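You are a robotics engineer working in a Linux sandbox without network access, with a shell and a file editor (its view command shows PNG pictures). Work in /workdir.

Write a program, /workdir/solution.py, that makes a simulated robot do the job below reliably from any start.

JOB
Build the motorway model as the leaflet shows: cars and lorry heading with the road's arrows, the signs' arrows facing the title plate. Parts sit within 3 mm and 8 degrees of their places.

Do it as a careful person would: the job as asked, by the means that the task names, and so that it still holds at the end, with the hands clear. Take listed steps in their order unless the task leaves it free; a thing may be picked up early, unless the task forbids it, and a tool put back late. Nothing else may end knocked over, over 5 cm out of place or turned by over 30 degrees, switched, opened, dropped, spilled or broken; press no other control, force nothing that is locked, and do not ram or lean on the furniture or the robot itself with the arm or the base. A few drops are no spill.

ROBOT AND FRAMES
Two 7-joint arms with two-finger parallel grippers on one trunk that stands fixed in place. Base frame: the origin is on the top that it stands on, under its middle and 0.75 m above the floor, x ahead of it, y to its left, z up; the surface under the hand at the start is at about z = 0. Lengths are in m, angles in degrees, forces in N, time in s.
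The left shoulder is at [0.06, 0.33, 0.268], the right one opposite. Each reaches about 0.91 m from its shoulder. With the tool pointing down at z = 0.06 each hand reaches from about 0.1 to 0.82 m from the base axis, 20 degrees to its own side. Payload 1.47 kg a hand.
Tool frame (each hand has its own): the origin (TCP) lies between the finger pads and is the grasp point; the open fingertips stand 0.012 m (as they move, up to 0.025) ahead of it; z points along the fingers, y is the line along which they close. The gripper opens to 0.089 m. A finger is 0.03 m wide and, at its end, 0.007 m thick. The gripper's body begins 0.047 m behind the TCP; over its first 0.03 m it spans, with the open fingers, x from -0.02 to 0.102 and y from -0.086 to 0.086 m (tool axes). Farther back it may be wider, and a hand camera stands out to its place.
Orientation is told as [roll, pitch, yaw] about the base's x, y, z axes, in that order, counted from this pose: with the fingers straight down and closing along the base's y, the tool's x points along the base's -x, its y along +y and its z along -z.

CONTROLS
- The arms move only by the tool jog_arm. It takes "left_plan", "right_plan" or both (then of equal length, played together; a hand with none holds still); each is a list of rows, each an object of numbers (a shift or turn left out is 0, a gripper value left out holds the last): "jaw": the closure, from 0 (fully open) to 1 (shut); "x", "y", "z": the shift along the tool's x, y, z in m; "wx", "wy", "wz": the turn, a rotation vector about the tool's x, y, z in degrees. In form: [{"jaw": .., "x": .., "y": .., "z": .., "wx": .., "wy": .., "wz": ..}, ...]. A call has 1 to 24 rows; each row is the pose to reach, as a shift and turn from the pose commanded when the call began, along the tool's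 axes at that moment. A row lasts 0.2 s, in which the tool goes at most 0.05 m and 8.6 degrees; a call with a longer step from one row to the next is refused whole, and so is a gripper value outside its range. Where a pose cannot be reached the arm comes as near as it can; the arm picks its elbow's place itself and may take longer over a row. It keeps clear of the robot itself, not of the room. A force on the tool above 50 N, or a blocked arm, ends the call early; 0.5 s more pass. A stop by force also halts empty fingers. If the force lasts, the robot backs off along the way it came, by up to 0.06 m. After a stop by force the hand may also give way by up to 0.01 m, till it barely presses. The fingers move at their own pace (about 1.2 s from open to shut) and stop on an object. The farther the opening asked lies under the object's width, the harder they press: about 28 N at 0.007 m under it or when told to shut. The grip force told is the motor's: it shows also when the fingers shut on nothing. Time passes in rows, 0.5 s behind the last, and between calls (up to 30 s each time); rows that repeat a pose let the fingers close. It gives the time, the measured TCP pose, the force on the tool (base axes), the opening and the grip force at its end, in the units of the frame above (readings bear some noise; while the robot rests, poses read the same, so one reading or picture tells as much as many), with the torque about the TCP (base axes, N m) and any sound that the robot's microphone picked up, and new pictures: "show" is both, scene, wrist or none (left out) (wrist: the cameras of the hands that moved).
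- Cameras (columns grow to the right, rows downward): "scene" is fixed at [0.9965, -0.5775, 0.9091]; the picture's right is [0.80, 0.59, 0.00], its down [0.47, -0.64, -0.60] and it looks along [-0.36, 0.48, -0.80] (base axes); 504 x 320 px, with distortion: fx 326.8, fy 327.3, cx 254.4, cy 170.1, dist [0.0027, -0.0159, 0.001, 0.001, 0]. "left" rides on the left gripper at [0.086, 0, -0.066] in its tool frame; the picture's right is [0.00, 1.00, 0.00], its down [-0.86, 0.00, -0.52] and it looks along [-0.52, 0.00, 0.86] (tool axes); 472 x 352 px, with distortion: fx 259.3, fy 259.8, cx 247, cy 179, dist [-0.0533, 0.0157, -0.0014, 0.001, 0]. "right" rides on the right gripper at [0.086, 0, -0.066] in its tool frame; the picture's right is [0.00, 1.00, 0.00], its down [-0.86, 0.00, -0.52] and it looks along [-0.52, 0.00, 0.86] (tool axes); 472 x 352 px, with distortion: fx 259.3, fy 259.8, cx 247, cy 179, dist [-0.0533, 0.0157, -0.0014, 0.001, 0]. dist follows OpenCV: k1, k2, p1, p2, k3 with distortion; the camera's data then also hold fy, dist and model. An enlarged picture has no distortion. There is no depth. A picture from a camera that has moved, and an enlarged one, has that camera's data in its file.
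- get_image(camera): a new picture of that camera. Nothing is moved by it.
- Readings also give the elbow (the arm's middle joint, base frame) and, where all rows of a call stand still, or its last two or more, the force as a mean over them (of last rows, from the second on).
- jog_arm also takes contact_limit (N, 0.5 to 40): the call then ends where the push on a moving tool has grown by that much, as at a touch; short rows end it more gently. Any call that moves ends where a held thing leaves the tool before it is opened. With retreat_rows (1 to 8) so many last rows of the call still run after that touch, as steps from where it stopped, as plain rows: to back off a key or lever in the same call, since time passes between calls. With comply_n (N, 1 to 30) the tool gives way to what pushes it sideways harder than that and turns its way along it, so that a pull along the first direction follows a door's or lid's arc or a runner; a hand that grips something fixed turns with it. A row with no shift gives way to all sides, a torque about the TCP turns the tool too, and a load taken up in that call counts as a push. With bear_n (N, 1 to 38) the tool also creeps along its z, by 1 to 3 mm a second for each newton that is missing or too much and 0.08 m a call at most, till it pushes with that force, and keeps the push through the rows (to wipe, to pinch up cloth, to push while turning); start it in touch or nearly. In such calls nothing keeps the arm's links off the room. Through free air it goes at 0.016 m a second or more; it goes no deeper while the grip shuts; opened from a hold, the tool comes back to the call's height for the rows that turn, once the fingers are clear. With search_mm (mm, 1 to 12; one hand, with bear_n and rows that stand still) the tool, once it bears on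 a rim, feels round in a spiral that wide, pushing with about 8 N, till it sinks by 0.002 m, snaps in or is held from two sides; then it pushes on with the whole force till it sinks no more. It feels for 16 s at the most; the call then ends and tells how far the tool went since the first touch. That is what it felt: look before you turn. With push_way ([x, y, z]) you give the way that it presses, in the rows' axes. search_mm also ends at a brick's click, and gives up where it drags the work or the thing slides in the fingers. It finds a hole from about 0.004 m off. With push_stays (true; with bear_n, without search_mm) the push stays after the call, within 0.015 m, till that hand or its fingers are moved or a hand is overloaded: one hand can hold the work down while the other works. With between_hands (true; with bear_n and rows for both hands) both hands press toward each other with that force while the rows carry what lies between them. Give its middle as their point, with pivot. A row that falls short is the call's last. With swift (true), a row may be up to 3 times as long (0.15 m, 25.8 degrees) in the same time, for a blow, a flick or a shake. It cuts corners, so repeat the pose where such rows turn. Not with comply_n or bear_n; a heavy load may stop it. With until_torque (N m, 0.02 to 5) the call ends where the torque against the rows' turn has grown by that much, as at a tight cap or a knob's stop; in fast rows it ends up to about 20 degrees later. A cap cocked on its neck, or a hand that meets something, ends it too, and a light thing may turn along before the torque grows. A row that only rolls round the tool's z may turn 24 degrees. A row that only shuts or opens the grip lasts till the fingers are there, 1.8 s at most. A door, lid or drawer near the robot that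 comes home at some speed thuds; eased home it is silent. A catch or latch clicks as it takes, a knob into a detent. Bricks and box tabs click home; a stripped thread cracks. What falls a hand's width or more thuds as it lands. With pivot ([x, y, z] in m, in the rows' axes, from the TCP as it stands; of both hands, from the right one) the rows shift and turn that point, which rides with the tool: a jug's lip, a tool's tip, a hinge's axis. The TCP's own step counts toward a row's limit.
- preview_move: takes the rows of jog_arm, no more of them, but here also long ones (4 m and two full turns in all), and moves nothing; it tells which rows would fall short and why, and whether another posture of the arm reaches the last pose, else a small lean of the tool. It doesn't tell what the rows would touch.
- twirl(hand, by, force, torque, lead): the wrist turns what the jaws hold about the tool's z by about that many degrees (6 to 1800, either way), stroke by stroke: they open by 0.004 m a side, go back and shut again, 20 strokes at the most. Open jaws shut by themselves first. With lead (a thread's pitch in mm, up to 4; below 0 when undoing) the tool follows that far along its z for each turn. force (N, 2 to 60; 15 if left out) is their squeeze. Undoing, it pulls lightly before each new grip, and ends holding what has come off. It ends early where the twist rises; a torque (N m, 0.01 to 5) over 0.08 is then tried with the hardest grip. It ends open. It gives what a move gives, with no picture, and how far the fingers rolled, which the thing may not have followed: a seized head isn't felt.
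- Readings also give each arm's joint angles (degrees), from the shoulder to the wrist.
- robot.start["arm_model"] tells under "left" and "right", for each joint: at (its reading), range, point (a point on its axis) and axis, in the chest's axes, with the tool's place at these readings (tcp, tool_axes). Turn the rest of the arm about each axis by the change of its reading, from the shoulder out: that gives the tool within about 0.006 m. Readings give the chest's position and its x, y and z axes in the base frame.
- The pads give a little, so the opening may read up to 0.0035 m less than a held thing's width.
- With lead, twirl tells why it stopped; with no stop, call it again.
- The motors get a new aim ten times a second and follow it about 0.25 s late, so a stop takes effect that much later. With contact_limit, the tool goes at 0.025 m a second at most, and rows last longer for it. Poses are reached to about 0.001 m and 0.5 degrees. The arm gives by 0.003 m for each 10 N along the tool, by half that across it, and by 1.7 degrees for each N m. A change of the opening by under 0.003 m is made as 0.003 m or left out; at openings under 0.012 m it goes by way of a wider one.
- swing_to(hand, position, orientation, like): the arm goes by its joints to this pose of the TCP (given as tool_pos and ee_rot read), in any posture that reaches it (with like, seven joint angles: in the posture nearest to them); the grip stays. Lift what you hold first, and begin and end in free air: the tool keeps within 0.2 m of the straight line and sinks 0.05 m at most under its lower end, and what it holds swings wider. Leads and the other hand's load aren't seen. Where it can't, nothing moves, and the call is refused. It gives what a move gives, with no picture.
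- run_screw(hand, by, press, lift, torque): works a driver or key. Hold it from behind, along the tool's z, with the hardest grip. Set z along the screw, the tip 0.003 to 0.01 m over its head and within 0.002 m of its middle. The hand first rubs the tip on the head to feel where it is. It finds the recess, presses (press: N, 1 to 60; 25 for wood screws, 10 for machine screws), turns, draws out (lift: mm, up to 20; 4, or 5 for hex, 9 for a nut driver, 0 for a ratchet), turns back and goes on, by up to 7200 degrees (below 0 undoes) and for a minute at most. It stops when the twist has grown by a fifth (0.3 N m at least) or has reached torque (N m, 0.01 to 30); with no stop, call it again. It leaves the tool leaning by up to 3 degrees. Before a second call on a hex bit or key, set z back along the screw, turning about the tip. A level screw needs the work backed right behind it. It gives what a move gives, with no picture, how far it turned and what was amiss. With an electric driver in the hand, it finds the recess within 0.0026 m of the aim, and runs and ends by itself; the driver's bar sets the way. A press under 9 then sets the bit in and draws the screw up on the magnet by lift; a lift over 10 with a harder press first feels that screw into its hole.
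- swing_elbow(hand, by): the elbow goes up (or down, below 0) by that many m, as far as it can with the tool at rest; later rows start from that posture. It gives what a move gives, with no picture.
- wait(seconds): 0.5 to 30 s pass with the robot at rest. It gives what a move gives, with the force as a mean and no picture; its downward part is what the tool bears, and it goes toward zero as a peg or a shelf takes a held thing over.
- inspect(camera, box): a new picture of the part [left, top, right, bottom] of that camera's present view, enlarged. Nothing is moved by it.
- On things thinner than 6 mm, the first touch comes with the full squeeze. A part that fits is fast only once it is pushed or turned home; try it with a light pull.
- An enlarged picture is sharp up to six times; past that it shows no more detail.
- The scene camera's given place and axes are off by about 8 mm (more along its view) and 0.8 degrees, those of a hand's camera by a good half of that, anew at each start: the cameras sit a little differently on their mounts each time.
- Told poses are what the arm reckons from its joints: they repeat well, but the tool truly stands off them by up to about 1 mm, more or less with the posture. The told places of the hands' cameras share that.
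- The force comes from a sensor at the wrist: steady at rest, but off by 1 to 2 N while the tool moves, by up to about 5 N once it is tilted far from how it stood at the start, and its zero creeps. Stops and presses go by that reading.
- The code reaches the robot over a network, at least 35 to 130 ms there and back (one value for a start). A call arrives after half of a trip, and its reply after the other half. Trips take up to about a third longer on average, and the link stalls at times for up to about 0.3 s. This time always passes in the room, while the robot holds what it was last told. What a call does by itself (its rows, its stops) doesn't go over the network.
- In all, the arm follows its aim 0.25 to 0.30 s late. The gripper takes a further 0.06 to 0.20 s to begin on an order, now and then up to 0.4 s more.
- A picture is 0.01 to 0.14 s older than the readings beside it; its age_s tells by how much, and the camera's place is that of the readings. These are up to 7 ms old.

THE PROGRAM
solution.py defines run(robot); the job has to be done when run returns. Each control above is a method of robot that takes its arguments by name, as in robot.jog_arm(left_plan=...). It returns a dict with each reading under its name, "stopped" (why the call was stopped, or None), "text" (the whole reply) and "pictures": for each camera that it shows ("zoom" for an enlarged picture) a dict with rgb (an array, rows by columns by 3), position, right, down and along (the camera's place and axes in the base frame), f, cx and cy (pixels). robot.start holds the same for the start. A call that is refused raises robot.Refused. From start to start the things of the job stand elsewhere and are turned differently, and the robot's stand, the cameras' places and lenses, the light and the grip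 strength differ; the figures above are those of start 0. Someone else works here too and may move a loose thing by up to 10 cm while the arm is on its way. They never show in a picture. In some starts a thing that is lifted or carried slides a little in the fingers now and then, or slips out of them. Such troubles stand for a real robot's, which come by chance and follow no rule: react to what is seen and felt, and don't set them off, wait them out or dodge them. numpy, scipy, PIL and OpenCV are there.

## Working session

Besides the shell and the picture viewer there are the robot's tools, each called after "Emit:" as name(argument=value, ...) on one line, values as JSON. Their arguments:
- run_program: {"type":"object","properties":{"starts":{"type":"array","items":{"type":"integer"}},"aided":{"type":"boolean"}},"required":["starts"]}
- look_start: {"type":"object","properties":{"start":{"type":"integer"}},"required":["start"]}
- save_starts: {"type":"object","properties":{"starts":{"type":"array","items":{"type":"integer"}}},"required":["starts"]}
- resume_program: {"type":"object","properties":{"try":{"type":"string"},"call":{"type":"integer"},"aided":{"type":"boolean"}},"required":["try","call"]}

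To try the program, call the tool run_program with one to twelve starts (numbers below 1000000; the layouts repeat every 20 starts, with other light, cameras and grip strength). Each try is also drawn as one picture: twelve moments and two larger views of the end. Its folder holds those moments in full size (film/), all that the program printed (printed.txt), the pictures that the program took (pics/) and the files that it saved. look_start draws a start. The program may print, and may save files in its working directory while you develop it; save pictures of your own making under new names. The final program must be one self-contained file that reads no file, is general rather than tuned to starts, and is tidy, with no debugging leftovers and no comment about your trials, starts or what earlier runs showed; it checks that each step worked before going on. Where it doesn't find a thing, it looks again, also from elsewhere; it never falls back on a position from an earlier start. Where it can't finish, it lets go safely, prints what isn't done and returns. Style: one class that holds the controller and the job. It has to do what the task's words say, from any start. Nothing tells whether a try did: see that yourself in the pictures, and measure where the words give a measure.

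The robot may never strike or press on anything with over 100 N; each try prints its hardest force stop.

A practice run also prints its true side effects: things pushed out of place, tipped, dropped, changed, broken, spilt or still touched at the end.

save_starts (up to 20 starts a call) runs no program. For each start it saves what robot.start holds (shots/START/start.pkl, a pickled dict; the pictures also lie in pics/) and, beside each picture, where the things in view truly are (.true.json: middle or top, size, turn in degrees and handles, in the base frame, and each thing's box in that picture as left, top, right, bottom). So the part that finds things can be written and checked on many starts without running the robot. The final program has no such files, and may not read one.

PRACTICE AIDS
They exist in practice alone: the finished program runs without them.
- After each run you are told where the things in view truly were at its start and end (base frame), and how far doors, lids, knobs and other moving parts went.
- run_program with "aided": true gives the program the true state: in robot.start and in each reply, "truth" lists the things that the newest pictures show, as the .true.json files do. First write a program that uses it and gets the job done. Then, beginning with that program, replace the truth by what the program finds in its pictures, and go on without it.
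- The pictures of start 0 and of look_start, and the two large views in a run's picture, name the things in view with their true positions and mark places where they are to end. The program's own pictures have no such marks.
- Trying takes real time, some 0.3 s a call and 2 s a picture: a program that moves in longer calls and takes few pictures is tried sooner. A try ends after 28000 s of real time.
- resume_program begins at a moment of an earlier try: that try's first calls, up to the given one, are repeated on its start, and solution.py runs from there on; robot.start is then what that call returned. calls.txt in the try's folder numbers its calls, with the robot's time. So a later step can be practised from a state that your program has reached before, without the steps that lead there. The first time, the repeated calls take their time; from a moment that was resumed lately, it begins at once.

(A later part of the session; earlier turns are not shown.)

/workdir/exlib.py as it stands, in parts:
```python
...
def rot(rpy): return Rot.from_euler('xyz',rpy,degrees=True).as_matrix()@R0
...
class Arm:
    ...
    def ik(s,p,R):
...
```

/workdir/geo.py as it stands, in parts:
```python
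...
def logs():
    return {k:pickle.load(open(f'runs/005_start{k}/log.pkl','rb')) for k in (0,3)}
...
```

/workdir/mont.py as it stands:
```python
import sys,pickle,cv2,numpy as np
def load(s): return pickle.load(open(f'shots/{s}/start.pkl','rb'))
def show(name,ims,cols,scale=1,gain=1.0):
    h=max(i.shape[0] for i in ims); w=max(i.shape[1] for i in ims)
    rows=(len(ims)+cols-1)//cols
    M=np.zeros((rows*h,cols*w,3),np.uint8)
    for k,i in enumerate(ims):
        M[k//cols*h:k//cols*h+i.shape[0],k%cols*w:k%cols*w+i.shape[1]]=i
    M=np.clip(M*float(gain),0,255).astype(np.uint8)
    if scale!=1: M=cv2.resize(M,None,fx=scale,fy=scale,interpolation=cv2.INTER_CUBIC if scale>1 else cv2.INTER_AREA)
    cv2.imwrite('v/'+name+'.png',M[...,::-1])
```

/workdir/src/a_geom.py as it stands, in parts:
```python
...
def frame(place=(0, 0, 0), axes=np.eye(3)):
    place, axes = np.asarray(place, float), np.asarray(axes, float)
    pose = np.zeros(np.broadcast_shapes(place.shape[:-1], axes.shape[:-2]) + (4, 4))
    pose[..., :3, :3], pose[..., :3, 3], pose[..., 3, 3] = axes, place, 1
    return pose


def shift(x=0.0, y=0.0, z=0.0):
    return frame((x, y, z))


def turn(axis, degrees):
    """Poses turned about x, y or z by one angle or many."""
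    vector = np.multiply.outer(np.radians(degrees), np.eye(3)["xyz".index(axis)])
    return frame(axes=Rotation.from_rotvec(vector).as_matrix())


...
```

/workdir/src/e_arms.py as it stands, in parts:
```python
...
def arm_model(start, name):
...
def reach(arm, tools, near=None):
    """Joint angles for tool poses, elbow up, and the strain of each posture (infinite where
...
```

```bash
cd /workdir; cat src/e_arms.py; cat dev.py; cat exlib.py
```

```text
# ---------------------------------------------------------------- arms and grippers

FULL_OPENING = 0.089
PLAY = 0.011  # how much wider than a part the fingers open
# Boxes round the gripper's body, the wrist and the camera (mm, tool axes, the half with y > 0).
BODY = [((-27, 0, -100), (27, 54, -47)), ((-40, 0, -165), (40, 55, -100)),
        ((-46, 0, -290), (46, 46, -165)), ((-62, 0, -127), (-34, 20, -83)),
        ((70, 0, -106), (114, 20, -63)), ((27, 0, -135), (90, 10, -90))]


def arm_model(start, name):
    model = start["arm_model"][name]
    chest = frame(start["chest position"], np.transpose(start["chest axes"]))
    return Record(zero=np.radians(model["at"]), limits=np.radians(model["range"]).T,
                  points=carry(chest, np.array(model["point"])),
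                  axes=unit(np.array(model["axis"]) @ chest[:3, :3].T),
                  tool=chest @ frame(model["tcp"], np.transpose(model["tool_axes"])))


def forward(arm, joints):
    """For rows of joint angles: the tool's pose, and a point and the axis of each joint."""
    turns = ((joints - arm.zero)[..., None] * arm.axes).reshape(-1, 3)
    turns = Rotation.from_rotvec(turns).as_matrix().reshape(-1, 7, 3, 3)
    axes, place = np.tile(np.eye(3), (len(joints), 1, 1)), np.zeros(3)
    points, directions = [], []
    for k in range(7):
        points.append(axes @ arm.points[k] + place), directions.append(axes @ arm.axes[k])
        axes = axes @ turns[:, k]
        place = points[-1] - axes @ arm.points[k]
    return frame(place, axes) @ arm.tool, np.stack(points, 1), np.stack(directions, 1)


def reach(arm, tools, near=None):
    """Joint angles for tool poses, elbow up, and the strain of each posture (infinite where
    the pose is out of reach). The search sets out from the joints near, if they are given."""
    if near is None:
        x, y = (tools[:, :3, 3] - 0.2 * tools[:, :3, 2] - arm.points[0]).T[:2]
        joints = np.tile([0, 0.3, 0, 1.5, 0, 1.2, 0], (len(tools), 1))
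        joints[:, 0] = np.arctan2(y, x) * arm.axes[0, 2]
        roll = inverse(forward(arm, joints)[0]) @ tools
        joints[:, 6] = (np.arctan2(roll[:, 1, 0] - roll[:, 0, 1], roll[:, 0, 0] + roll[:, 1, 1])
                        * (arm.axes[6] @ arm.tool[:3, 2]))
    else:
        joints = np.array(np.broadcast_to(near, (len(tools), 7)))
    for _ in range(12):
        now, points, axes = forward(arm, joints)
        error = np.c_[tools[:, :3, 3] - now[:, :3, 3],
                      0.15 * np.cross(now[:, :3, :3], tools[:, :3, :3], axis=1).sum(2)]
        slopes = np.concatenate([np.cross(axes, now[:, None, :3, 3] - points), 0.3 * axes], 2)
        slopes[:, 2] = 0
        square = slopes.swapaxes(1, 2) @ slopes
        step = (slopes @ np.linalg.solve(square + 1e-4 * np.eye(6), error[..., None]))[..., 0]
        joints += step / np.maximum(np.abs(step).max(1, keepdims=True) / 0.5, 1)
        joints[:, 3] = np.minimum(joints[:, 3], np.radians(151))
    if near is None:
        joints = (joints + np.pi) % (2 * np.pi) - np.pi
    spare = np.minimum(joints - arm.limits[0], arm.limits[1] - joints).min(1)
    agility = np.sqrt(np.abs(np.linalg.eigvalsh(square)[:, 0]))
    strain = 0.5 * shortfall(spare / np.radians(20)) + 0.3 * shortfall(agility / 0.06)
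    return joints, np.where((np.linalg.norm(error, axis=1) < MM) & (spare > 0), strain, np.inf)


def links(arm, joints):
    """Points along the middle of the upper arm and the forearm."""
    points = forward(arm, joints)[1]
    return np.concatenate([np.linspace(points[:, 1], points[:, 2], 9, axis=1)[:, 2:],
                           np.linspace(points[:, 3], points[:, 4], 9, axis=1)], 1)


def shortfall(share):
    """The cost of having only this share of the room that is wished."""
    return (1 / np.clip(share, 0.05, 1) - 1) ** 2


def finger_boxes(opening):
    """Boxes round one finger, from its pad back to its knuckle."""
    half = opening / 2 / MM
    swing = np.arcsin((half - 9) / 55)
    tip, knuckle = 55 * np.cos(swing) - 29.7, 38 + 55 * np.sin(swing + 0.54)
    return np.array([((-16, half, tip - 41), (16, half + 7, tip)),
                     ((-9, half, tip - 41), (9, half + 13, tip - 9)),
                     ((-15, half, tip - 75), (15, half + 18, tip - 39)),
                     ((-8, half, tip - 75), (8, half + 33, tip - 46)),
                     ((-8, half, -90), (8, knuckle, tip - 57))]) * MM


def gripper(shut, opened=0.0, drawn_back=0.0):
    """Boxes round the half of the gripper with y > 0, as it opens and then draws back."""
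    one, two = finger_boxes(shut), finger_boxes(max(opened, shut))
    fingers = np.stack([np.minimum(one, two)[:, 0], np.maximum(one, two)[:, 1]], 1)
    boxes = np.concatenate([fingers, np.array(BODY) * MM])
    boxes[:, 0, 2] -= drawn_back
    return boxes


def lattice(boxes):
    """Points on the gripper's boxes and on their mirror images."""
    points = np.concatenate([
        list(product(*[np.linspace(a, b, 2 + int((b - a) / step)) for a, b in box.T]))
        for box, step in zip(boxes, [0.02] + [0.06] * len(boxes))])
    return np.concatenate([points, points * [1, -1, 1]])


def gripper_gap(points, boxes):
    """The distance of points, in tool axes, from the gripper."""
    return box_gap(np.where([False, True, False], np.abs(points), points), boxes)


@lru_cache(None)
def fingers(millimetres):
    """The shape of both fingers at this opening, as far as they block the camera."""
    return build([block("dark", x, sorted(side * y), z) for side in (1, -1)
                  for x, y, z in finger_boxes(millimetres * MM).swapaxes(1, 2) / MM], (), 10, 20)


def grips_of(kind):
    """All ways to hold a kind of part: the tool's pose in the part's axes, the width and a cost
    that grows as the pads get less of the faces, or get them off balance."""
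    if kind.grips is None:
        found = [grips for hold in kind.holds for tilt, flip in product(range(-180, 180, 15), (0, 180))
                 for grips in [grips_at(kind.shape, hold, tilt, flip)]]
        kind.grips = Record(**dict(zip(("pose", "width", "cost"), map(np.concatenate, zip(*found)))))
    return kind.grips


def grips_at(shape, hold, tilt, flip):
    name, width, one, two, extra = hold
    axis = "xyz".index(name)
    face = np.array(list(product(*[np.linspace(a, b, 2 + int((b - a) / 2.5)) for a, b in (one, two)])))
    face = np.insert(face, axis, shape.middle[axis] / MM if name == "z" else 0, 1)
    if name == "z":
        face[:, 2] = width / 2
    across = {"x": turn("z", 90), "y": np.eye(4), "z": turn("x", 90)}[name]
    axes = (across @ turn("y", 180 + tilt) @ turn("z", flip))[:3, :3]
    x, _, z = ((face - face.mean(0)) @ axes).T
    steps = int((x.max() + 10) / 6)
    aside, depth = np.array(list(product(
        np.arange(-steps, steps + 1) * 6.0,
        np.arange(z.min() + 2.5, z.max() + 13, max(1.5, z.max() / 6))))).T
    bite = np.minimum(15 - np.abs(x - aside[:, None]), depth[:, None] - z)
    touch = (bite > 0) & (depth[:, None] - z < 40)
    count = np.maximum(touch.sum(1), 1)
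    most = len(face) * min(1, 30 / (one[1] - one[0])) * min(1, 40 / (two[1] - two[0]))
    lever = np.linalg.norm(touch @ face[:, :2] / count[:, None], axis=1)
    cost = (extra + 1.2 * np.maximum(1 - count / most, 0) + (lever / 20) ** 2
            + (3.5 / np.maximum((bite * touch).max(1), 0.1)) ** 2
            + 0.3 * ((touch @ x / count - aside) / 15) ** 2 + 0.004 * np.abs(depth))
    tip = finger_boxes(width * MM)[0, 1, 2]
    places = (face.mean(0) + np.outer(aside, axes[:, 0]) + np.outer(depth, axes[:, 2])) * MM
    keep = cost < extra + 4
    return frame(places[keep] - tip * axes[:, 2], axes), np.full(keep.sum(), width * MM), cost[keep]
import sys,glob,pickle,time
for _f in sorted(glob.glob('/workdir/src/*.py')): exec(compile(open(_f).read(),_f,'exec'))
from mont import show
from geo import logs,lab,ortho,tri,onz
np.set_printoptions(precision=3,suppress=True,linewidth=170)
def overlay(view,items,gain=1.3,scale=1):
    im=np.clip(view.rgb*gain,0,255).astype(np.uint8)
    if scale!=1: im=cv2.resize(im,None,fx=scale,fy=scale,interpolation=cv2.INTER_CUBIC)
    for it in items:
        l=outline(it[0],it[1],view)
        for p in l.pixels: cv2.circle(im,tuple((((p+.5)*scale-.5)*16).astype(int)),10,(255,0,255),-1,cv2.LINE_AA,4)
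    return im
def shapefit(fn,P,free,poses,obs,vtrust,ptrust=None,spreads=(2,1,.6,.4,.3,.25),quiet=False,pprior=3.0):
    """obs: list of [instance, view, correction(6)] ; returns P, poses"""
    P=dict(P); P0=dict(P); n=len(free); keys=list(poses); pose0=dict(poses); poses=dict(poses)
    for sp in spreads:
        S=fn(P); D=[]
        for k in free:
            Q=dict(P); Q[k]+=0.003; S2=fn(Q)
            j=cKDTree(np.c_[S2.points,S2.out*2e-4]).query(np.c_[S.points,S.out*2e-4])[1]
            d=(S2.points[j]-S.points)/0.003; d[np.linalg.norm(d,axis=1)>0.012]=0
            D.append((d,(S2.rounding[j]-S.rounding)/0.003))
        N=n+6*len(keys)+6*len(obs); H=np.zeros((N,N)); g=np.zeros(N); sup=[]
        for m,(key,v,c) in enumerate(obs):
            T=nudged(poses[key],c); l=outline(S,T,v)
            if len(l.index)==0: sup.append(0); continue
            sc=max(sp*MM*np.median(l.gain),.9); gap,w=match(v,l,S.brighter[l.index],sc)
            sup.append(np.mean(w*np.exp(-.5*(gap/sc)**2)))
            w=w/(1+(gap/(.8*sc))**2)**2/sc**2
            J=np.zeros((len(gap),N))
            for a,(d,dr) in enumerate(D):
                J[:,a]=(l.slope[:,:3]*d[l.index]).sum(1)+dr[l.index]*np.where(l.rim,l.gain,(l.slope[:,:3]*S.out[l.index]).sum(1))
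            a=n+6*keys.index(key); J[:,a:a+6]=l.slope; b=n+6*len(keys)+6*m; J[:,b:b+6]=l.slope
            H+=J.T@(J*w[:,None]); g+=J.T@(w*gap)
            H[b:b+6,b:b+6]+=vtrust; g[b:b+6]-=vtrust@c
        for m in range(len(obs)):
            b=n+6*len(keys)+6*m; H[b:b+6,b:b+6]+=np.eye(6)
        for a,k in enumerate(free): H[a,a]+=pprior**-2; g[a]+=(P0[k]-P[k])*pprior**-2
        for m,k in enumerate(keys):
            a=n+6*m; W=(ptrust or {}).get(k,trust(5,5)); H[a:a+6,a:a+6]+=W; g[a:a+6]+=W@offset(poses[k],pose0[k])
        C=np.linalg.inv(H); x=C@g
        for a,k in enumerate(free): P[k]+=x[a]
        for m,k in enumerate(keys): poses[k]=nudged(poses[k],x[n+6*m:n+6*m+6])
        for m,o in enumerate(obs): o[2]=o[2]+x[n+6*len(keys)+6*m:][:6]
    if not quiet: print(', '.join('%s=%.2f(%.2f)'%(k,P[k],C[a,a]**.5) for a,k in enumerate(free))); print('support',np.array(sup))
    return P,poses
def pp(T): return '%s rot %s'%(T[:3,3]*1e3,Rotation.from_matrix(T[:3,:3]).as_euler('xyz',degrees=True))
_L=None
def calview(k,i):
    global _L
    _L=_L or logs(); e=_L[k][i]; v=develop(e['pic']); C=pickle.load(open('/workdir/cal.pkl','rb')).get((k,e['cam']),np.eye(4)); v.pose=v.told@C
    v.pic=dict(e['pic'],position=v.pose[:3,3],right=v.pose[:3,0],down=v.pose[:3,1],along=v.pose[:3,2]); return v
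import numpy as np, cv2, pickle, os, time
from scipy.spatial.transform import Rotation as Rot
R0=np.diag([-1.,1,-1])
def rot(rpy): return Rot.from_euler('xyz',rpy,degrees=True).as_matrix()@R0
def rpy(R): return Rot.from_matrix(R@R0).as_euler('xyz',degrees=True)
class X:
    def __init__(s,robot):
        s.r=robot; s.st=dict(robot.start); s.log=[]
    def up(s,r):
        s.st.update({k:v for k,v in r.items() if k!='pictures'}); return r
    def pose(s,h): return np.array(s.st[h+'_tool_pos']),rot(s.st[h+'_ee_rot'])
    def move(s,h,p,R=None,jaw=None,step=0.04,**kw):
        for _ in range(6):
            p0,Ra=s.pose(h)
            if R is None: R=Ra
            d=Ra.T@(np.array(p)-p0); w=Rot.from_matrix(Ra.T@R).as_rotvec(degrees=True)
            n=max(1,int(np.ceil(max(np.linalg.norm(d)/step,np.linalg.norm(w)/8))))
            rows=[]
            for i in range(1,min(n,24)+1):
                a=i/n; row=dict(zip(['x','y','z','wx','wy','wz'],map(float,np.r_[d*a,w*a])))
                if jaw is not None: row['jaw']=jaw
                rows.append(row)
            r=s.up(s.r.jog_arm(**{h+'_plan':rows},**kw))
            if n<=24 or r['stopped']: return r
    def swing(s,h,p,R,**kw):
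        return s.up(s.r.swing_to(hand=h,position=[float(v) for v in p],orientation=[float(v) for v in rpy(R)],**kw))
    def jaw(s,h,j): return s.up(s.r.jog_arm(**{h+'_plan':[{'jaw':j}]}))
    def shot(s,h,box=None,tag=''):
        r=s.r.get_image(camera=h) if box is None else s.r.inspect(camera=h,box=[float(v) for v in box])
        p=list(r['pictures'].values())[0]
        s.log.append(dict(tag=tag,cam=h,pic=p,st=dict(s.st),truth=r.get('truth')))
        return p
    def save(s): pickle.dump(s.log,open('log.pkl','wb'))
    def truth(s,name): return [t for t in s.r.start['truth'] if name in t['name']]
    def zoom_at(s,h,P,z=6,tag=''):
        p,R=s.pose(h); c=s.r.start['pictures'][h]
        q=R.T@(np.array(P)-p)-[0.086,0,-0.066]
        q=np.array([[0,1,0],[-.856,0,-.517],[-.517,0,.856]])@q
        u=q[:2]/q[2]*c['f']+[c['cx'],c['cy']]
        w,hh=472/z/2,352/z/2
        u=np.clip(u,[w,hh],[472-w,352-hh])
        return s.shot(h,[u[0]-w,u[1]-hh,u[0]+w,u[1]+hh],tag)
def axrot(a,t):
    K=np.array([[0,-a[2],a[1]],[a[2],0,-a[0]],[-a[1],a[0],0]])
    return np.eye(3)+np.sin(t)[:,None,None]*K+(1-np.cos(t))[:,None,None]*(K@K)
class Arm:
    def __init__(s,start,h):
        m=start['arm_model'][h]; C=np.array(start['chest axes']).T; c=np.array(start['chest position'])
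        s.at=np.radians(m['at']); s.lim=np.radians(m['range']); s.pt=np.array(m['point'])+[0,0,c[2]]
        s.ax=np.array(m['axis']); s.ax/=np.linalg.norm(s.ax,axis=1)[:,None]
        s.tcp=np.array(m['tcp'])+[0,0,c[2]]; s.R=np.array(m['tool_axes']).T; s.h=h
    def fk(s,q):
        q=np.atleast_2d(q); R=np.tile(np.eye(3),(len(q),1,1)); t=np.zeros((len(q),3)); P=[];A=[]
        for i in range(7):
            P.append(R@s.pt[i]+t); A.append(R@s.ax[i])
            Rn=R@axrot(s.ax[i],q[:,i]-s.at[i]); t=P[-1]-Rn@s.pt[i]; R=Rn
        return R@s.tcp+t,R@s.R,np.stack(P,1),np.stack(A,1)
    def ik(s,p,R):
        az=np.arctan2(p[1]-s.pt[0][1],p[0]-s.pt[0][0])
        q=np.array([[az*s.ax[0][2],0.2,0,1.5,0,1.3,t] for t in (-2,0,2)])
        for it in range(60):
            pp,RR,P,A=s.fk(q)
            e=np.c_[p-pp,0.3*Rot.from_matrix(R@RR.transpose(0,2,1)).as_rotvec()]
            J=np.concatenate([np.cross(A,pp[:,None]-P),0.3*A],2).transpose(0,2,1); J[:,:,2]=0
            dq=(J.transpose(0,2,1)@np.linalg.solve(J@J.transpose(0,2,1)+1e-4*np.eye(6),e[...,None]))[...,0]
            q=np.clip(q+np.clip(dq,-.4,.4),s.lim[:,0]+.05,s.lim[:,1]-.05)
        k=np.argmin(np.linalg.norm(e,axis=1)+1e-5*abs(q[:,6]))
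        return q[k],np.linalg.norm(e[k])
def viewpose(P,e,a,dist,pitch=0):
    e,ar=np.radians(e),np.radians(a)
    C=np.array(P)+dist*np.array([-np.sin(e)*np.cos(ar),-np.sin(e)*np.sin(ar),np.cos(e)])
    R=rot([0,pitch,a]); return C-R@[0.086,0,-0.066],R
def go(x,h,p,R):
    arm=Arm(x.r.start,h); q,err=arm.ik(np.array(p),R)
    if err>0.002: print('unreachable',h,np.round(p,3),np.round(rpy(R))); return False
    t0=time.time(); T0=x.st['t']; q0=x.st[h+'_joint angles']
    try: r=x.swing(h,p,R,like=[float(v) for v in np.degrees(q)])
    except x.r.Refused as ex: print('refused',ex); return False
    print(h,'dq %.0f'%np.abs(np.degrees(q)-q0).max(),'T %.1f real %.1f'%(x.st['t']-T0,time.time()-t0),'qerr',np.round(np.array(x.st[h+'_joint angles'])-np.degrees(q)),'perr',np.round(1000*(x.pose(h)[0]-p),1),r['stopped'])
    return True
def view(x,h,P,e,a,dist,z,tag,pitch=0):
    arm=Arm(x.r.start,h)
    for da,dp in [(0,0),(-14,0),(14,0),(0,-15),(180,0),(150,0)]:
        if abs(da)>90 and e>20: continue
        d=dist
        while True:
            p,R=viewpose(P,e,a+da,d,pitch+dp)
            if p[2]>(0.128 if P[1]<-0.15 else 0.098): break
            d+=0.005
        if arm.ik(p,R)[1]<0.001: break
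    if go(x,h,p,R):
        t0=time.time()
        if z>1: x.zoom_at(h,P,z,tag)
        else: x.shot(h,None,tag)
        print('  pic',tag,'%.1f'%(time.time()-t0)); return True
```

View /workdir/start0/pics/000_scene.png

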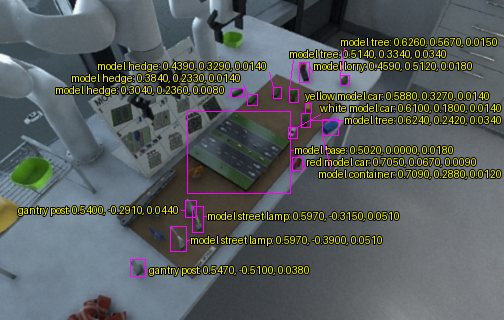

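```bash
cd /workdir; cat truth.py mont.py t_search.py t_big.py fitbase2.py; python3 - <<'E'
import pickle,numpy as np
s=pickle.load(open('shots/0/start.pkl','rb'))
print([k for k in s]); print(s['arm_model']['left']); print({k:(v if k!='rgb' else v.shape) for k,v in s['pictures']['left'].items()})
E
ls v | head -50; cat runs/005_start0/printed.txt | head -60
```

```text
import json,glob,numpy as np
NAME={'model base':'base','model hedge':'hedge','white model car':'white car','yellow model car':'yellow car','red model car':'red car','model lorry':'lorry','model container':'container','model tree':'tree','gantry post':'post','model street lamp':'lamp'}
def things(s):
    out=[]
    for f in sorted(glob.glob(f'/workdir/shots/{s}/pics/*.true.json')):
        for t in json.load(open(f))['things']:
            if not any(o['name']==NAME.get(t['name'],t['name']) and o['centre']==t['centre'] for o in out): out.append(dict(t,name=NAME.get(t['name'],t['name'])))
    return out
if __name__=='__main__':
    for s in range(20):
        T=things(s); print(s,len(T),' '.join('%s(%d,%d,%d%s)'%(t['name'][:2] if 'car' not in t['name'] else t['name'][0].upper(),t['centre'][0]*1e3,t['centre'][1]*1e3,t['yaw'],' T%d'%t['tilt'] if t['tilt']>1 else '') for t in T if t['name'] not in('lamp',)))
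import sys,pickle,cv2,numpy as np
def load(s): return pickle.load(open(f'shots/{s}/start.pkl','rb'))
def show(name,ims,cols,scale=1,gain=1.0):
    h=max(i.shape[0] for i in ims); w=max(i.shape[1] for i in ims)
    rows=(len(ims)+cols-1)//cols
    M=np.zeros((rows*h,cols*w,3),np.uint8)
    for k,i in enumerate(ims):
        M[k//cols*h:k//cols*h+i.shape[0],k%cols*w:k%cols*w+i.shape[1]]=i
    M=np.clip(M*float(gain),0,255).astype(np.uint8)
    if scale!=1: M=cv2.resize(M,None,fx=scale,fy=scale,interpolation=cv2.INTER_CUBIC if scale>1 else cv2.INTER_AREA)
    cv2.imwrite('v/'+name+'.png',M[...,::-1])
from dev import *
from truth import things
from mont import load
def handshape(w):
    return build([block('dark',32,sorted((s*w/2,s*(w/2+14))),(-30,13)) for s in(1,-1)]+[block('dark',32,sorted((s*(w/2+5),s*(w/2+36))),(-60,-25)) for s in(1,-1)],grain=20)
HS=handshape(89); MOUNT=frame([.0862,0,-.0665],np.array([[0,1,0],[-.8559,0,-.5172],[-.5172,0,.8559]]).T)
U=('z',0)
K={'hedge':(build([block('green',16,56,(0,16),2)]),3,[(U,180)]),'container':(build([block('blue',23,61,(0,26))]),1,[(U,180),(('y',90),180)]),
 'lorry':(lorry(),1,[(U,360),(('y',90),360),(('y',-90),360)]),'tree':(tree(),3,[(U,0),(('y',78),360)]),'post':(post(),2,[(U,90),(('y',96),360)]),
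 'beam':(beam(),1,[(U,180),(('x',90),360)]),'lamp':(lamp(),2,[(U,180),(('x',93),360)])}
for c in('white','red','yellow'): K[c+' car']=(car(c),1,[(U,360),(('y',90),360),(('y',-90),360)])
for c in('blue','teal','orange'): K[c+' sign']=(sign(c),1,[(U,180),(('x',101),360)])
def run(k,ids,area,names):
    vs=[calview(k,i) for i in ids]
    for v in vs: v.hand=[(HS,v.pose@inverse(MOUNT))]
    g=np.array([(x,y,0) for x in np.arange(*area[:2],.004) for y in np.arange(*area[2:],.004)])
    g[:,2]=.006*((abs(g[:,0]-.522)<.16)&(abs(g[:,1])<.44)); g=g[~((abs(g[:,0]-.502)<.13)&(abs(g[:,1])<.13))]
    best=[]
    for n in names:
        S,cnt,rests=K[n]; t=time.time(); F=[]
        for j,(r,sw) in enumerate(rests): F+=[(a,b,j) for a,b in propose(S,resting(S,r)[0],sw,g,vs,.004)]
        t1=time.time()-t; F.sort(key=lambda f:-f[0]); R=[]
        for sc,P,j in F[:6+4*cnt]:
            W=adjoint(frame(axes=P[:3,:3])); r=fit(S,P,vs,P,W.T@trust([4,4,2],[5,5,10])@W,(2.5,2,1.2,.8)); a=appraise(S,r.pose,vs); R.append((a.score,sc,a,r,j))
        R.sort(key=lambda r:-r[0]); print(n,len(F),'%.1f %.1f'%(t1,time.time()-t-t1)); shown=[]
        for s,sc,a,r,j in R:
            m=carry(r.pose,S.middle[None])[0]
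            if any(np.linalg.norm(m-o)<.006 for o in shown): continue
            shown.append(m)
            if len(shown)<=cnt: best.append((S,r.pose))
            if len(shown)<=cnt+2: print('    score %.2f prop %.2f edges %.2f col %.2f share %.1f supp %.2f rest %d'%(s,sc,a.edges,a.colours,a.share,r.support,j),m*1e3,round(heading(r.pose)))
    return [overlay(v,best) for v in vs]
ims=run(3,[23,24,25,26],(.2,.74,-.62,-.05),['post','beam','lamp','blue sign','orange sign'])
show('a',ims,4)
from dev import *
from truth import things
from mont import load
BASE=model_base(); MAT=build([block('mat',320,880,(-6,0))],(),8,20); LEAF=leaflet()
ims=[]
def grid(x0,x1,y0,y1,s,z): return np.array([(x,y,z) for x in np.arange(x0,x1,s) for y in np.arange(y0,y1,s)])
for s in range(20):
    st=load(s); v=develop(st['pictures']['scene']); out=[]; B=[t for t in things(s) if t['name']=='base'][0]; txt='%d %s'%(s,B['centre'][:2])
    for nm,S,rest,sw,g,step in [('base',BASE,np.eye(4),180,grid(.3,.8,-.6,.6,.008,.022),.008),('mat',MAT,np.eye(4),180,grid(B['centre'][0]-.15,B['centre'][0]+.15,B['centre'][1]-.15,B['centre'][1]+.15,.012,.006),.012),('leaf',LEAF,resting(LEAF,('x',60))[0],360,grid(.1,.4,B['centre'][1]-.25,B['centre'][1]+.25,.01,0),.01)]:#,.012)]:
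        t=time.time(); F=sorted(propose(S,rest,sw,g,[v],step),key=lambda f:-f[0]); R=[]
        for sc,P in F[:8]:
            W=adjoint(frame(axes=P[:3,:3])); r=fit(S,P,[v],P,W.T@trust([15,15,8],[.7,.7,5])@W,(10,7,5,3,3)); R.append((appraise(S,r.pose,[v]).score,r.pose))
        R.sort(key=lambda r:-r[0])
        if R: out.append((S,R[0][1])); txt+=' | %s %.1fs %s %s %.0f'%(nm,time.time()-t,np.round([r[0] for r in R[:2]],2),R[0][1][:3,3],heading(R[0][1]))
    print(txt); ims.append(overlay(v,out))
show('a',ims,4,.9)
#,[L[3][i]['pic']['rgb'] for i in (28,29,30,31)],4,1,1.3)
from dev import *
P=dict(l1=14,l2=86,dx=50,d0=121,dp=34,dl=16,a1=32,a2=68,ya=105,yb=100,tip=15,tail=13,neck=2,aw=13.5,sw=4,th=16,w=6,l=16,sq=7,tr=3,H=8,ch=1.5,tp=3,half=130)
def marks(p):
    m=[]
    for s in (1,-1):
        for x in (p['l1'],p['l2']): m.append(patch('white','+z',0,[(s*x,-128),(s*x,128)],RIDGE))
        for k in range(8):
            y=p['d0']-k*p['dp']; h=p['dl']/2; x=s*p['dx']
            m.append(patch('white','+z',0,[(x,y-h+1),(x,y+h-1)],RIDGE))
        for x,y in ((p['a1'],p['yb']),(p['a2'],p['ya'])):
            for e in (1,-1):
                t=p['tail']; n=p['neck']; w=p['sw']/2; W=p['aw']/2
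                m.append(patch('white','+z',0,[(s*x+a,e*y+s*b) for a,b in [(-w,-t),(w,-t),(w,n),(W,n),(0,p['tip']),(-W,n),(-w,n)]],1))
    return m
def pegs(p):
    f=lambda x,y,w,l: peg('grey',x,y,0,w,l,p['H'],p['ch'],p['tp'])
    return [f(x,y,p['w'],p['l']) for x,y in [(0,96),(0,0),(0,-96),(-68,35),(-68,-50),(34,-45),(68,30)]]+[f(x,y,p['sq'],p['sq']) for x,y in [(0,48),(0,-48),(110,100),(-110,100)]]+[lathe('grey',[(p['tr'],0),(p['tr'],p['H']-p['tp']),(p['tr']-p['ch'],p['H'])],12,a) for a in [(-110,-8),(-110,-98),(110,-70)]]
_skin=skin
def shp(p): return build([block('green',2*p['half'],2*p['half'],(-p['th'],0))]+pegs(p),marks(p),1.5)
import dev; dev.skin=lambda b,h,s:_skin(b,h,0.05)
L=logs(); F=pickle.load(open('basefit1.pkl','rb'))[1]
V={ki:develop(L[ki[0]][ki[1]]['pic']) for ki in F}
obs=[[ki,V[ki],np.zeros(6)] for ki in F]
P,F=shapefit(shp,P,[k for k in P if k not in('l2','d0','dp','dl')],F,obs,trust(.001,.0001),spreads=(1,.7,.5,.4,.3,.3,.2))
S=shp(P); info={ki:fit(S,F[ki],[(V[ki],())],F[ki],trust(5,1),(.3,.3)) for ki in F}
pickle.dump({ki:(r.pose,r.weights) for ki,r in info.items()},open('basefit2.pkl','wb'))
show('a',[overlay(V[ki],[(S,F[ki])],scale=2)[:500] for ki in [(3,10),(3,12)]],2)
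# hand-eye
MOUNT={h:frame([.0862,0,z],np.array([[0,1,0],[-.8559,0,-.5172],[-.5172,0,.8559]]).T) for h,z in(('left',-.0658),('right',-.0673))}
CAL={}
for k,hs in [(0,['left']),(0,['right']),(3,['right'])]:
  for h in hs:
    ks=[ki for ki in F if ki[0]==k and L[k][ki[1]]['cam']==h]; B=shift(.502,0,.022)@turn('z',90); C=np.eye(4)
    for it in range(3):
        H=np.zeros((12,12)); g=np.zeros(12); res=[]
        for ki in ks:
            told=V[ki].told; seen=inverse(told)@info[ki].pose; T=told@C@seen
            J=np.c_[np.eye(6),-adjoint(inverse(seen))]; A=adjoint(inverse(seen))
            W=np.linalg.inv(np.linalg.inv(info[ki].weights+1e-3*np.eye(6))+A@np.linalg.inv(trust(.3,.03))@A.T)
            e=offset(B,T); H+=J.T@W@J; g+=J.T@W@e; res.append(e*[1e3,1e3,1e3,57,57,57])
        W=trust([50,50,.01],[.01,.01,5]); H[:6,:6]+=W; H[6:,6:]+=trust(6,.6); g[6:]+=trust(6,.6)@offset(C,np.eye(4))
        x=np.linalg.solve(H,g); B=nudged(B,x[:6]); C=nudged(C,x[6:])
    print(k,h,'base',pp(B),'cam',pp(C)); print(np.array(res).round(2)); CAL[k,h]=C
pickle.dump(CAL,open('cal.pkl','wb'))
['stopped', 'text', 't', 'left_tool_pos', 'left_ee_rot', 'left_ft_force', 'left_moment', 'left_grip_width', 'left_gripper_force', 'left_joint angles', 'left_elbow', 'right_tool_pos', 'right_ee_rot', 'right_ft_force', 'right_moment', 'right_grip_width', 'right_gripper_force', 'right_joint angles', 'right_elbow', 'chest position', 'chest axes', 'pictures', 'arm_model']
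{'at': [44.42, -23.55, -10.02, 120.59, -4.01, 82.68, -144.23], 'range': [[-175.0, 175.0], [-116.0, 118.0], [-175.0, 175.0], [-3.0, 181.0], [-175.0, 175.0], [-95.0, 178.0], [-175.0, 175.0]], 'point': [[0.06, 0.33, 0.0], [0.06, 0.33, 0.0], [-0.0236, 0.4119, 0.2686], [0.0166, 0.3853, 0.2893], [0.3036, 0.1856, 0.3222], [0.3036, 0.1856, 0.3222], [0.3652, 0.1412, 0.2252]], 'axis': [[0.0, 0.0, -1.0], [0.6999, 0.7142, 0.0], [0.2854, -0.2797, -0.9167], [0.5753, 0.815, -0.0695], [-0.8051, 0.5792, 0.1277], [0.584, 0.8118, -0.0001], [0.0003, -0.0001, 1.0]], 'slides': [False, False, False, False, False, False, False], 'tcp': [0.3652, 0.1412, 0.0754], 'tool_axes': [[-1.0, -0.0007, 0.0003], [-0.0007, 1.0, 0.0001], [-0.0003, 0.0001, -1.0]]}
{'position': array([0.2792, 0.1413, 0.409 ]), 'right': array([7.e-04, 1.e+00, 9.e-04]), 'down': array([ 0.8559, -0.001 ,  0.5172]), 'along': array([ 5.172e-01,  3.000e-04, -8.559e-01]), 'f': 259.3, 'cx': 247.0, 'cy': 179.0, 'fy': 259.8, 'dist': array([-0.0533,  0.0157, -0.0014,  0.001 ,  0.    ]), 'model': 'radial', 'age_s': 0.071, 'rgb': (352, 472, 3)}
a.png
b.png
right dq 273 T 6.2 real 8.9 qerr [ 1.  0. -0. -0. -0.  0.  1.] perr [ 0.4 -0.1  0.1] None
left dq 30 T 1.6 real 3.0 qerr [-1.  0.  1.  0. -0. -0.  0.] perr [ 0.2 -0.2 -0.2] None
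  pic base 1.2
left dq 261 T 6.1 real 7.8 qerr [ 1.  0. -1. -0.  0. -0. -0.] perr [ 0.6  0.  -0.1] None
  pic base 8.5
left dq 79 T 2.6 real 2.3 qerr [-0.  0.  0. -1. -0.  0. -0.] perr [ 0.5 -0.4 -0.2] None
  pic base 6.4
left dq 92 T 2.8 real 2.4 qerr [-0. -0.  0.  0. -0. -0.  0.] perr [ 0.6  0.1 -0.3] None
  pic base 7.6
left dq 217 T 5.3 real 7.1 qerr [ 2. -0. -2.  0. -1. -0.  0.] perr [-0.2  0.2 -0. ] None
  pic base 7.3
left dq 94 T 3.0 real 4.1 qerr [-0.  0.  1. -1. -1.  0.  0.] perr [ 0.1  0.  -0.5] None
  pic plate 8.4
left dq 230 T 5.5 real 6.8 qerr [-3.  0.  4. -0. -2.  0.  1.] perr [-0.2  0.3 -0.1] None
  pic white 8.3
left dq 58 T 2.1 real 2.5 qerr [-3. -0.  3.  0. -0. -0.  0.] perr [0.1 0.3 0.4] None
  pic white 8.1
left dq 93 T 2.9 real 3.1 qerr [-0.  0.  0. -0. -1. -0.  0.] perr [ 0.  -0.2 -0.6] None
  pic white 9.2
left dq 152 T 4.0 real 4.7 qerr [ 1.  0. -2.  0.  1. -0. -0.] perr [ 0.5 -0.2 -0.1] None
  pic white 8.5
left dq 121 T 3.4 real 4.1 qerr [-1.  0.  1. -0. -1.  0.  0.] perr [ 0.3 -0.3 -0.1] None
  pic red 9.1
left dq 114 T 3.3 real 3.0 qerr [-0. -0.  0. -0. -0. -0.  0.] perr [-0.2 -0.4  0.3] None
  pic red 0.8
left dq 304 T 7.0 real 6.6 qerr [ 2. -0. -4.  0.  3. -0. -1.] perr [0.  0.3 0.5] None
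  pic cont 9.2
left dq 59 T 2.2 real 2.5 qerr [ 2. -0. -2.  0.  1. -0. -1.] perr [-0.5  0.1  0.1] None
  pic cont 8.1
left dq 248 T 5.8 real 6.4 qerr [-2.  0.  2. -0. -1.  0.  1.] perr [-0.  -0.2 -0.2] None
  pic cont 8.5
left dq 278 T 6.4 real 6.2 qerr [-2. -0.  2.  0.  1. -0. -1.] perr [-0.2 -0.1  0.3] None
  pic tree 12.0
left dq 53 T 2.3 real 2.7 qerr [ 0.  0. -0.  0.  0. -0.  0.] perr [ 0.2 -0.5 -0.7] None
  pic tree 6.9
left dq 52 T 2.1 real 2.3 qerr [-0.  0.  1.  0. -1. -0.  0.] perr [-0.6  0.2 -0.9] None
  pic lytree 6.9
left dq 65 T 2.3 real 2.4 qerr [-1.  0.  1. -0. -0.  0.  0.] perr [-0.1  0.5  0.5] None
  pic lytree 13.9
left dq 70 T 2.4 real 3.0 qerr [ 1.  0. -1. -0.  1.  0. -0.] perr [-0.5 -0.2 -0.5] None
  pic lytree 7.4
left dq 218 T 5.3 real 5.7 qerr [-4.  0.  4. -0. -1. -0.  1.] perr [ 0.4 -0.1  0.3] None
  pic lorry 7.6
left dq 48 T 2.2 real 1.9 qerr [ 1. -0. -2.  0. -1. -0.  1.] perr [-0.2 -0.1  0. ] None
  pic lorry 8.1
left dq 242 T 5.7 real 6.5 qerr [ 2.  0. -2. -0.  0.  0. -0.] perr [ 0.1 -0.  -0.2] None
  pic lorry 1.3
left dq 145 T 3.9 real 4.1 qerr [-2.  0.  2. -0. -1.  0.  1.] perr [ 0.5 -0.2  0.3] None
  pic lorry 7.4
left dq 68 T 2.4 real 2.6 qerr [ 1.  0. -1. -0.  1.  0. -1.] perr [-0.1  0.5  0.4] None
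  pic lorry 8.3
left dq 185 T 4.7 real 5.2 qerr [-5. -0.  5.  0. -0. -0.  0.] perr [-0.3 -0.5 -0.1] None
  pic hedge 5.9
left dq 211 T 5.2 real 4.2 qerr [ 3.  0. -3. -0.  1. -0. -1.] perr [-0.2  0.1 -0.2] None
  pic hedge 1.0
left dq 208 T 5.1 real 4.8 qerr [ 2. -0. -2.  0. -0. -0.  0.] perr [0.1 0.4 0.2] None
  pic survey 6.4
left dq 47 T 2.0 real 2.1 qerr [ 3.  0. -4. -0.  1.  0. -1.] perr [ 0.3  0.3 -0.5] None
  pic survey 7.2
left dq 326 T 7.4 real 5.8 qerr [ 5.  0. -6. -0.  1.  0. -1.] perr [ 0.  -0.1  0.1] None
```

```bash
cd /workdir; cat > t_ik.py <<'E'
from dev import *
from mont import load
import exlib
st=load(0); arm=arm_model(st,'left'); old=exlib.Arm(st,'left')
D=frame(axes=np.diag([-1.,1,-1]))
for z in (.03,.13,.3,.43):
  for tilt in (0,-30,30):
    rs=np.arange(.15,.85,.05)
    T=np.array([shift(.06+r,.33,z)@turn('y',tilt)@turn('z',180)@D for r in rs])
    q,s=reach(arm,T); o=[old.ik(t[:3,3],t[:3,:3]) for t in T]
    print(z,tilt,s.round(2)); print('      ',''.join(' ok  ' if e<1e-3 else ' --  ' for _,e in o))
    if z==.03 and tilt==0:
        for a,b in zip(q,o): print(np.degrees(a).round(),np.degrees(b[0]).round())
E
python3 t_ik.py
```

```text
0.03 0 [ inf  inf  inf  inf  inf 0.   0.   0.   0.   0.   0.   0.01  inf  inf]
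        --   --   ok   ok   ok   ok   ok   ok   ok   ok   ok   ok   --   --  
[  0. 163.   0. 151.  -0. 168.   0.] [  -1. -113.    0.  178.    1.   96.   -1.]
[   0. -163.    0.  151.   -0.  130.    0.] [  0. -31.   0. 178.   0.  27.   0.]
[  0. -81.   0. 151.   0.  63.   0.] [  0. -15.   0. 173.   0.  22.   0.]
[  0. -12.   0. 151.   0.  26.   0.] [  0.  -6.   0. 164.   0.  22.  -0.]
[  0.   2.   0. 151.   0.  24.   0.] [  0.   2.   0. 154.   0.  24.  -0.]
[  0.  10.   0. 144.   0.  27.   0.] [  0.  10.   0. 144.   0.  27.  -0.]
[  0.  17.   0. 133.   0.  30.   0.] [  0.  17.   0. 133.   0.  30.  -0.]
[  0.  24.   0. 122.   0.  35.   0.] [  0.  24.   0. 122.   0.  35.  -0.]
[  0.  31.   0. 109.   0.  40.   0.] [  0.  31.   0. 109.   0.  40.  -0.]
[ 0. 39.  0. 95.  0. 45.  0.] [ 0. 39.  0. 95.  0. 45. -0.]
[ 0. 49.  0. 79.  0. 53.  0.] [ 0. 49.  0. 79.  0. 53. -0.]
[ 0. 62.  0. 55.  0. 64.  0.] [ 0. 62.  0. 55.  0. 63. -0.]
[ 0. 66.  0. 47.  0. 66.  0.] [-0. 76.  0. 26.  0. 77.  0.]
[ 0. 70.  0. 41.  0. 69.  0.] [ -0. 103.   0.   4.   0. 119.   0.]
0.03 -30 [  inf   inf   inf   inf   inf   inf   inf  0.21  1.3  44.36  4.77  0.27  0.01  0.  ]
        --   --   --   --   ok   ok   ok   ok   ok   ok   ok   ok   ok   ok  
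0.03 30 [inf inf  0.  0.  0.  0.  0.  0.  0. inf inf inf inf inf]
        ok   ok   ok   ok   ok   ok   ok   ok   ok   --   --   --   --   --  
0.13 0 [ inf  inf  inf  inf 0.   0.   0.   0.   0.   0.   0.   0.06  inf  inf]
        --   ok   ok   ok   ok   ok   ok   ok   ok   ok   ok   ok   --   --  
0.13 -30 [ inf  inf  inf  inf  inf  inf  inf 1.2  0.5  0.15 0.02 0.   0.   0.  ]
        --   --   --   --   ok   ok   ok   ok   ok   ok   ok   ok   ok   ok  
0.13 30 [inf inf  0.  0.  0.  0.  0.  0.  0. inf inf inf inf inf]
        ok   ok   ok   ok   ok   ok   ok   ok   ok   --   --   --   --   --  
0.3 0 [0.   0.   0.   0.   0.   0.   0.   0.   0.   0.   0.16  inf  inf  inf]
        ok   ok   ok   ok   ok   ok   ok   ok   ok   ok   ok   --   --   --  
0.3 -30 [ inf  inf  inf  inf  inf 0.   0.   0.   0.   0.   0.   0.   0.   0.98]
        ok   ok   ok   ok   ok   ok   ok   ok   ok   ok   ok   ok   ok   ok  
0.3 30 [ 0.  0.  0.  0.  0.  0.  0.  0. inf inf inf inf inf inf]
        ok   ok   ok   ok   ok   ok   ok   ok   --   --   --   --   --   --  
0.43 0 [0.   0.   0.   0.   0.   0.   0.   0.   0.01  inf  inf  inf  inf  inf]
        ok   ok   ok   ok   ok   ok   ok   ok   ok   --   --   --   --   --  
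0.43 -30 [3.55 0.06 0.   0.   0.   0.   0.   0.   0.   0.   0.   0.    inf  inf]
        ok   ok   ok   ok   ok   ok   ok   ok   ok   ok   ok   ok   --   --  
0.43 30 [ 0.  0.  0.  0.  0.  0. inf inf inf inf inf inf inf inf]
        ok   ok   ok   ok   ok   ok   --   --   --   --   --   --   --   --  
```

```bash
cd /workdir; sed -i 's/joints\[:, 3\] = np.minimum(joints\[:, 3\], np.radians(151))/joints[:, 3] = np.maximum(joints[:, 3], np.radians(30))/' src/e_arms.py; python3 t_ik.py | grep -v '^\[' ; python3 - <<'E'
from dev import *
from mont import load
L=logs()
for k in (0,3):
  st=load(k)
  for h in HANDS:
    arm=arm_model(st,h); E=[e for e in L[k] if e['cam']==h]
    if not E: continue
    import exlib
    T=np.array([frame(e['st'][h+'_tool_pos'],exlib.rot(e['st'][h+'_ee_rot'])) for e in E]); Q=np.array([e['st'][h+'_joint angles'] for e in E])
    t=time.time(); q,s=reach(arm,T); print(k,h,time.time()-t,np.abs(np.degrees(q)-Q).max(1).round(),s.round(2))
E
```

```text
0.03 0 [ inf  inf 1.2  0.01 0.   0.   0.   0.   0.   0.   0.   0.01  inf  inf]
        --   --   ok   ok   ok   ok   ok   ok   ok   ok   ok   ok   --   --  
0.03 -30 [  inf   inf   inf   inf  1.4   0.03  0.04  0.21  1.3  44.36  4.77  0.27  0.01  0.  ]
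        --   --   --   --   ok   ok   ok   ok   ok   ok   ok   ok   ok   ok  
0.03 30 [0.08 0.   0.   0.   0.   0.   0.   0.   0.    inf  inf  inf  inf  inf]
        ok   ok   ok   ok   ok   ok   ok   ok   ok   --   --   --   --   --  
0.13 0 [ inf 2.63 0.1  0.   0.   0.   0.   0.   0.   0.   0.   0.06  inf  inf]
        --   ok   ok   ok   ok   ok   ok   ok   ok   ok   ok   ok   --   --  
0.13 -30 [ inf  inf  inf  inf 2.94 1.3  1.79 1.2  0.5  0.15 0.02 0.   0.   0.  ]
        --   --   --   --   ok   ok   ok   ok   ok   ok   ok   ok   ok   ok  
0.13 30 [ 0.  0.  0.  0.  0.  0.  0.  0.  0. inf inf inf inf inf]
        ok   ok   ok   ok   ok   ok   ok   ok   ok   --   --   --   --   --  
0.3 0 [0.   0.   0.   0.   0.   0.   0.   0.   0.   0.   0.16  inf  inf  inf]
        ok   ok   ok   ok   ok   ok   ok   ok   ok   ok   ok   --   --   --  
0.3 -30 [3.56 0.12 0.03 0.   0.   0.   0.   0.   0.   0.   0.   0.   0.   0.98]
        ok   ok   ok   ok   ok   ok   ok   ok   ok   ok   ok   ok   ok   ok  
0.3 30 [ 0.  0.  0.  0.  0.  0.  0.  0. inf inf inf inf inf inf]
        ok   ok   ok   ok   ok   ok   ok   ok   --   --   --   --   --   --  
0.43 0 [0.   0.   0.   0.   0.   0.   0.   0.   0.01  inf  inf  inf  inf  inf]
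        ok   ok   ok   ok   ok   ok   ok   ok   ok   --   --   --   --   --  
0.43 -30 [3.55 0.06 0.   0.   0.   0.   0.   0.   0.   0.   0.   0.    inf  inf]
        ok   ok   ok   ok   ok   ok   ok   ok   ok   ok   ok   ok   --   --  
0.43 30 [ 0.  0.  0.  0.  0.  0. inf inf inf inf inf inf inf inf]
        ok   ok   ok   ok   ok   ok   --   --   --   --   --   --   --   --  
0 left 0.004935741424560547 [1. 1. 0. 0. 2. 1. 4. 3. 0. 2. 1. 0. 4. 2. 2. 2. 0. 1. 1. 1. 4. 2. 2. 2. 1. 5. 3. 2. 4. 6.] [ 0.    0.    0.    0.    1.84  0.    0.    0.    0.    0.    0.    0.    5.31  0.    0.    0.03  1.42  0.52  0.    0.    0.25  0.    0.    0.    0.   11.32  0.    3.18
  0.05  0.53]
0 right 0.0035071372985839844 [ 6.  3.  1.  0. 10.  2.  4.  2.  0.  2.  0.  2.  0.  1.  4.  1.  5.] [0.   0.   0.   0.   0.35 0.   0.   0.34 0.   0.15 0.   0.   0.   0.   0.   0.   0.  ]
3 left 0.0027184486389160156 [1. 1. 1. 1. 1.] [0. 0. 0. 0. 0.]
3 right 0.003512859344482422 [5. 4. 1. 1. 1. 2. 1. 1. 2. 8. 1. 0. 1. 0. 2. 1. 2. 2. 6. 1. 7. 0. 2. 2. 0. 1. 2. 9. 0.] [ 0.    0.    0.    0.    2.01  0.    0.    0.01  0.    0.    0.    0.    0.    0.   10.31  0.65  0.    1.85  0.    0.    0.    0.    0.01  3.14  0.05  0.52  2.52  0.
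  0.  ]
```

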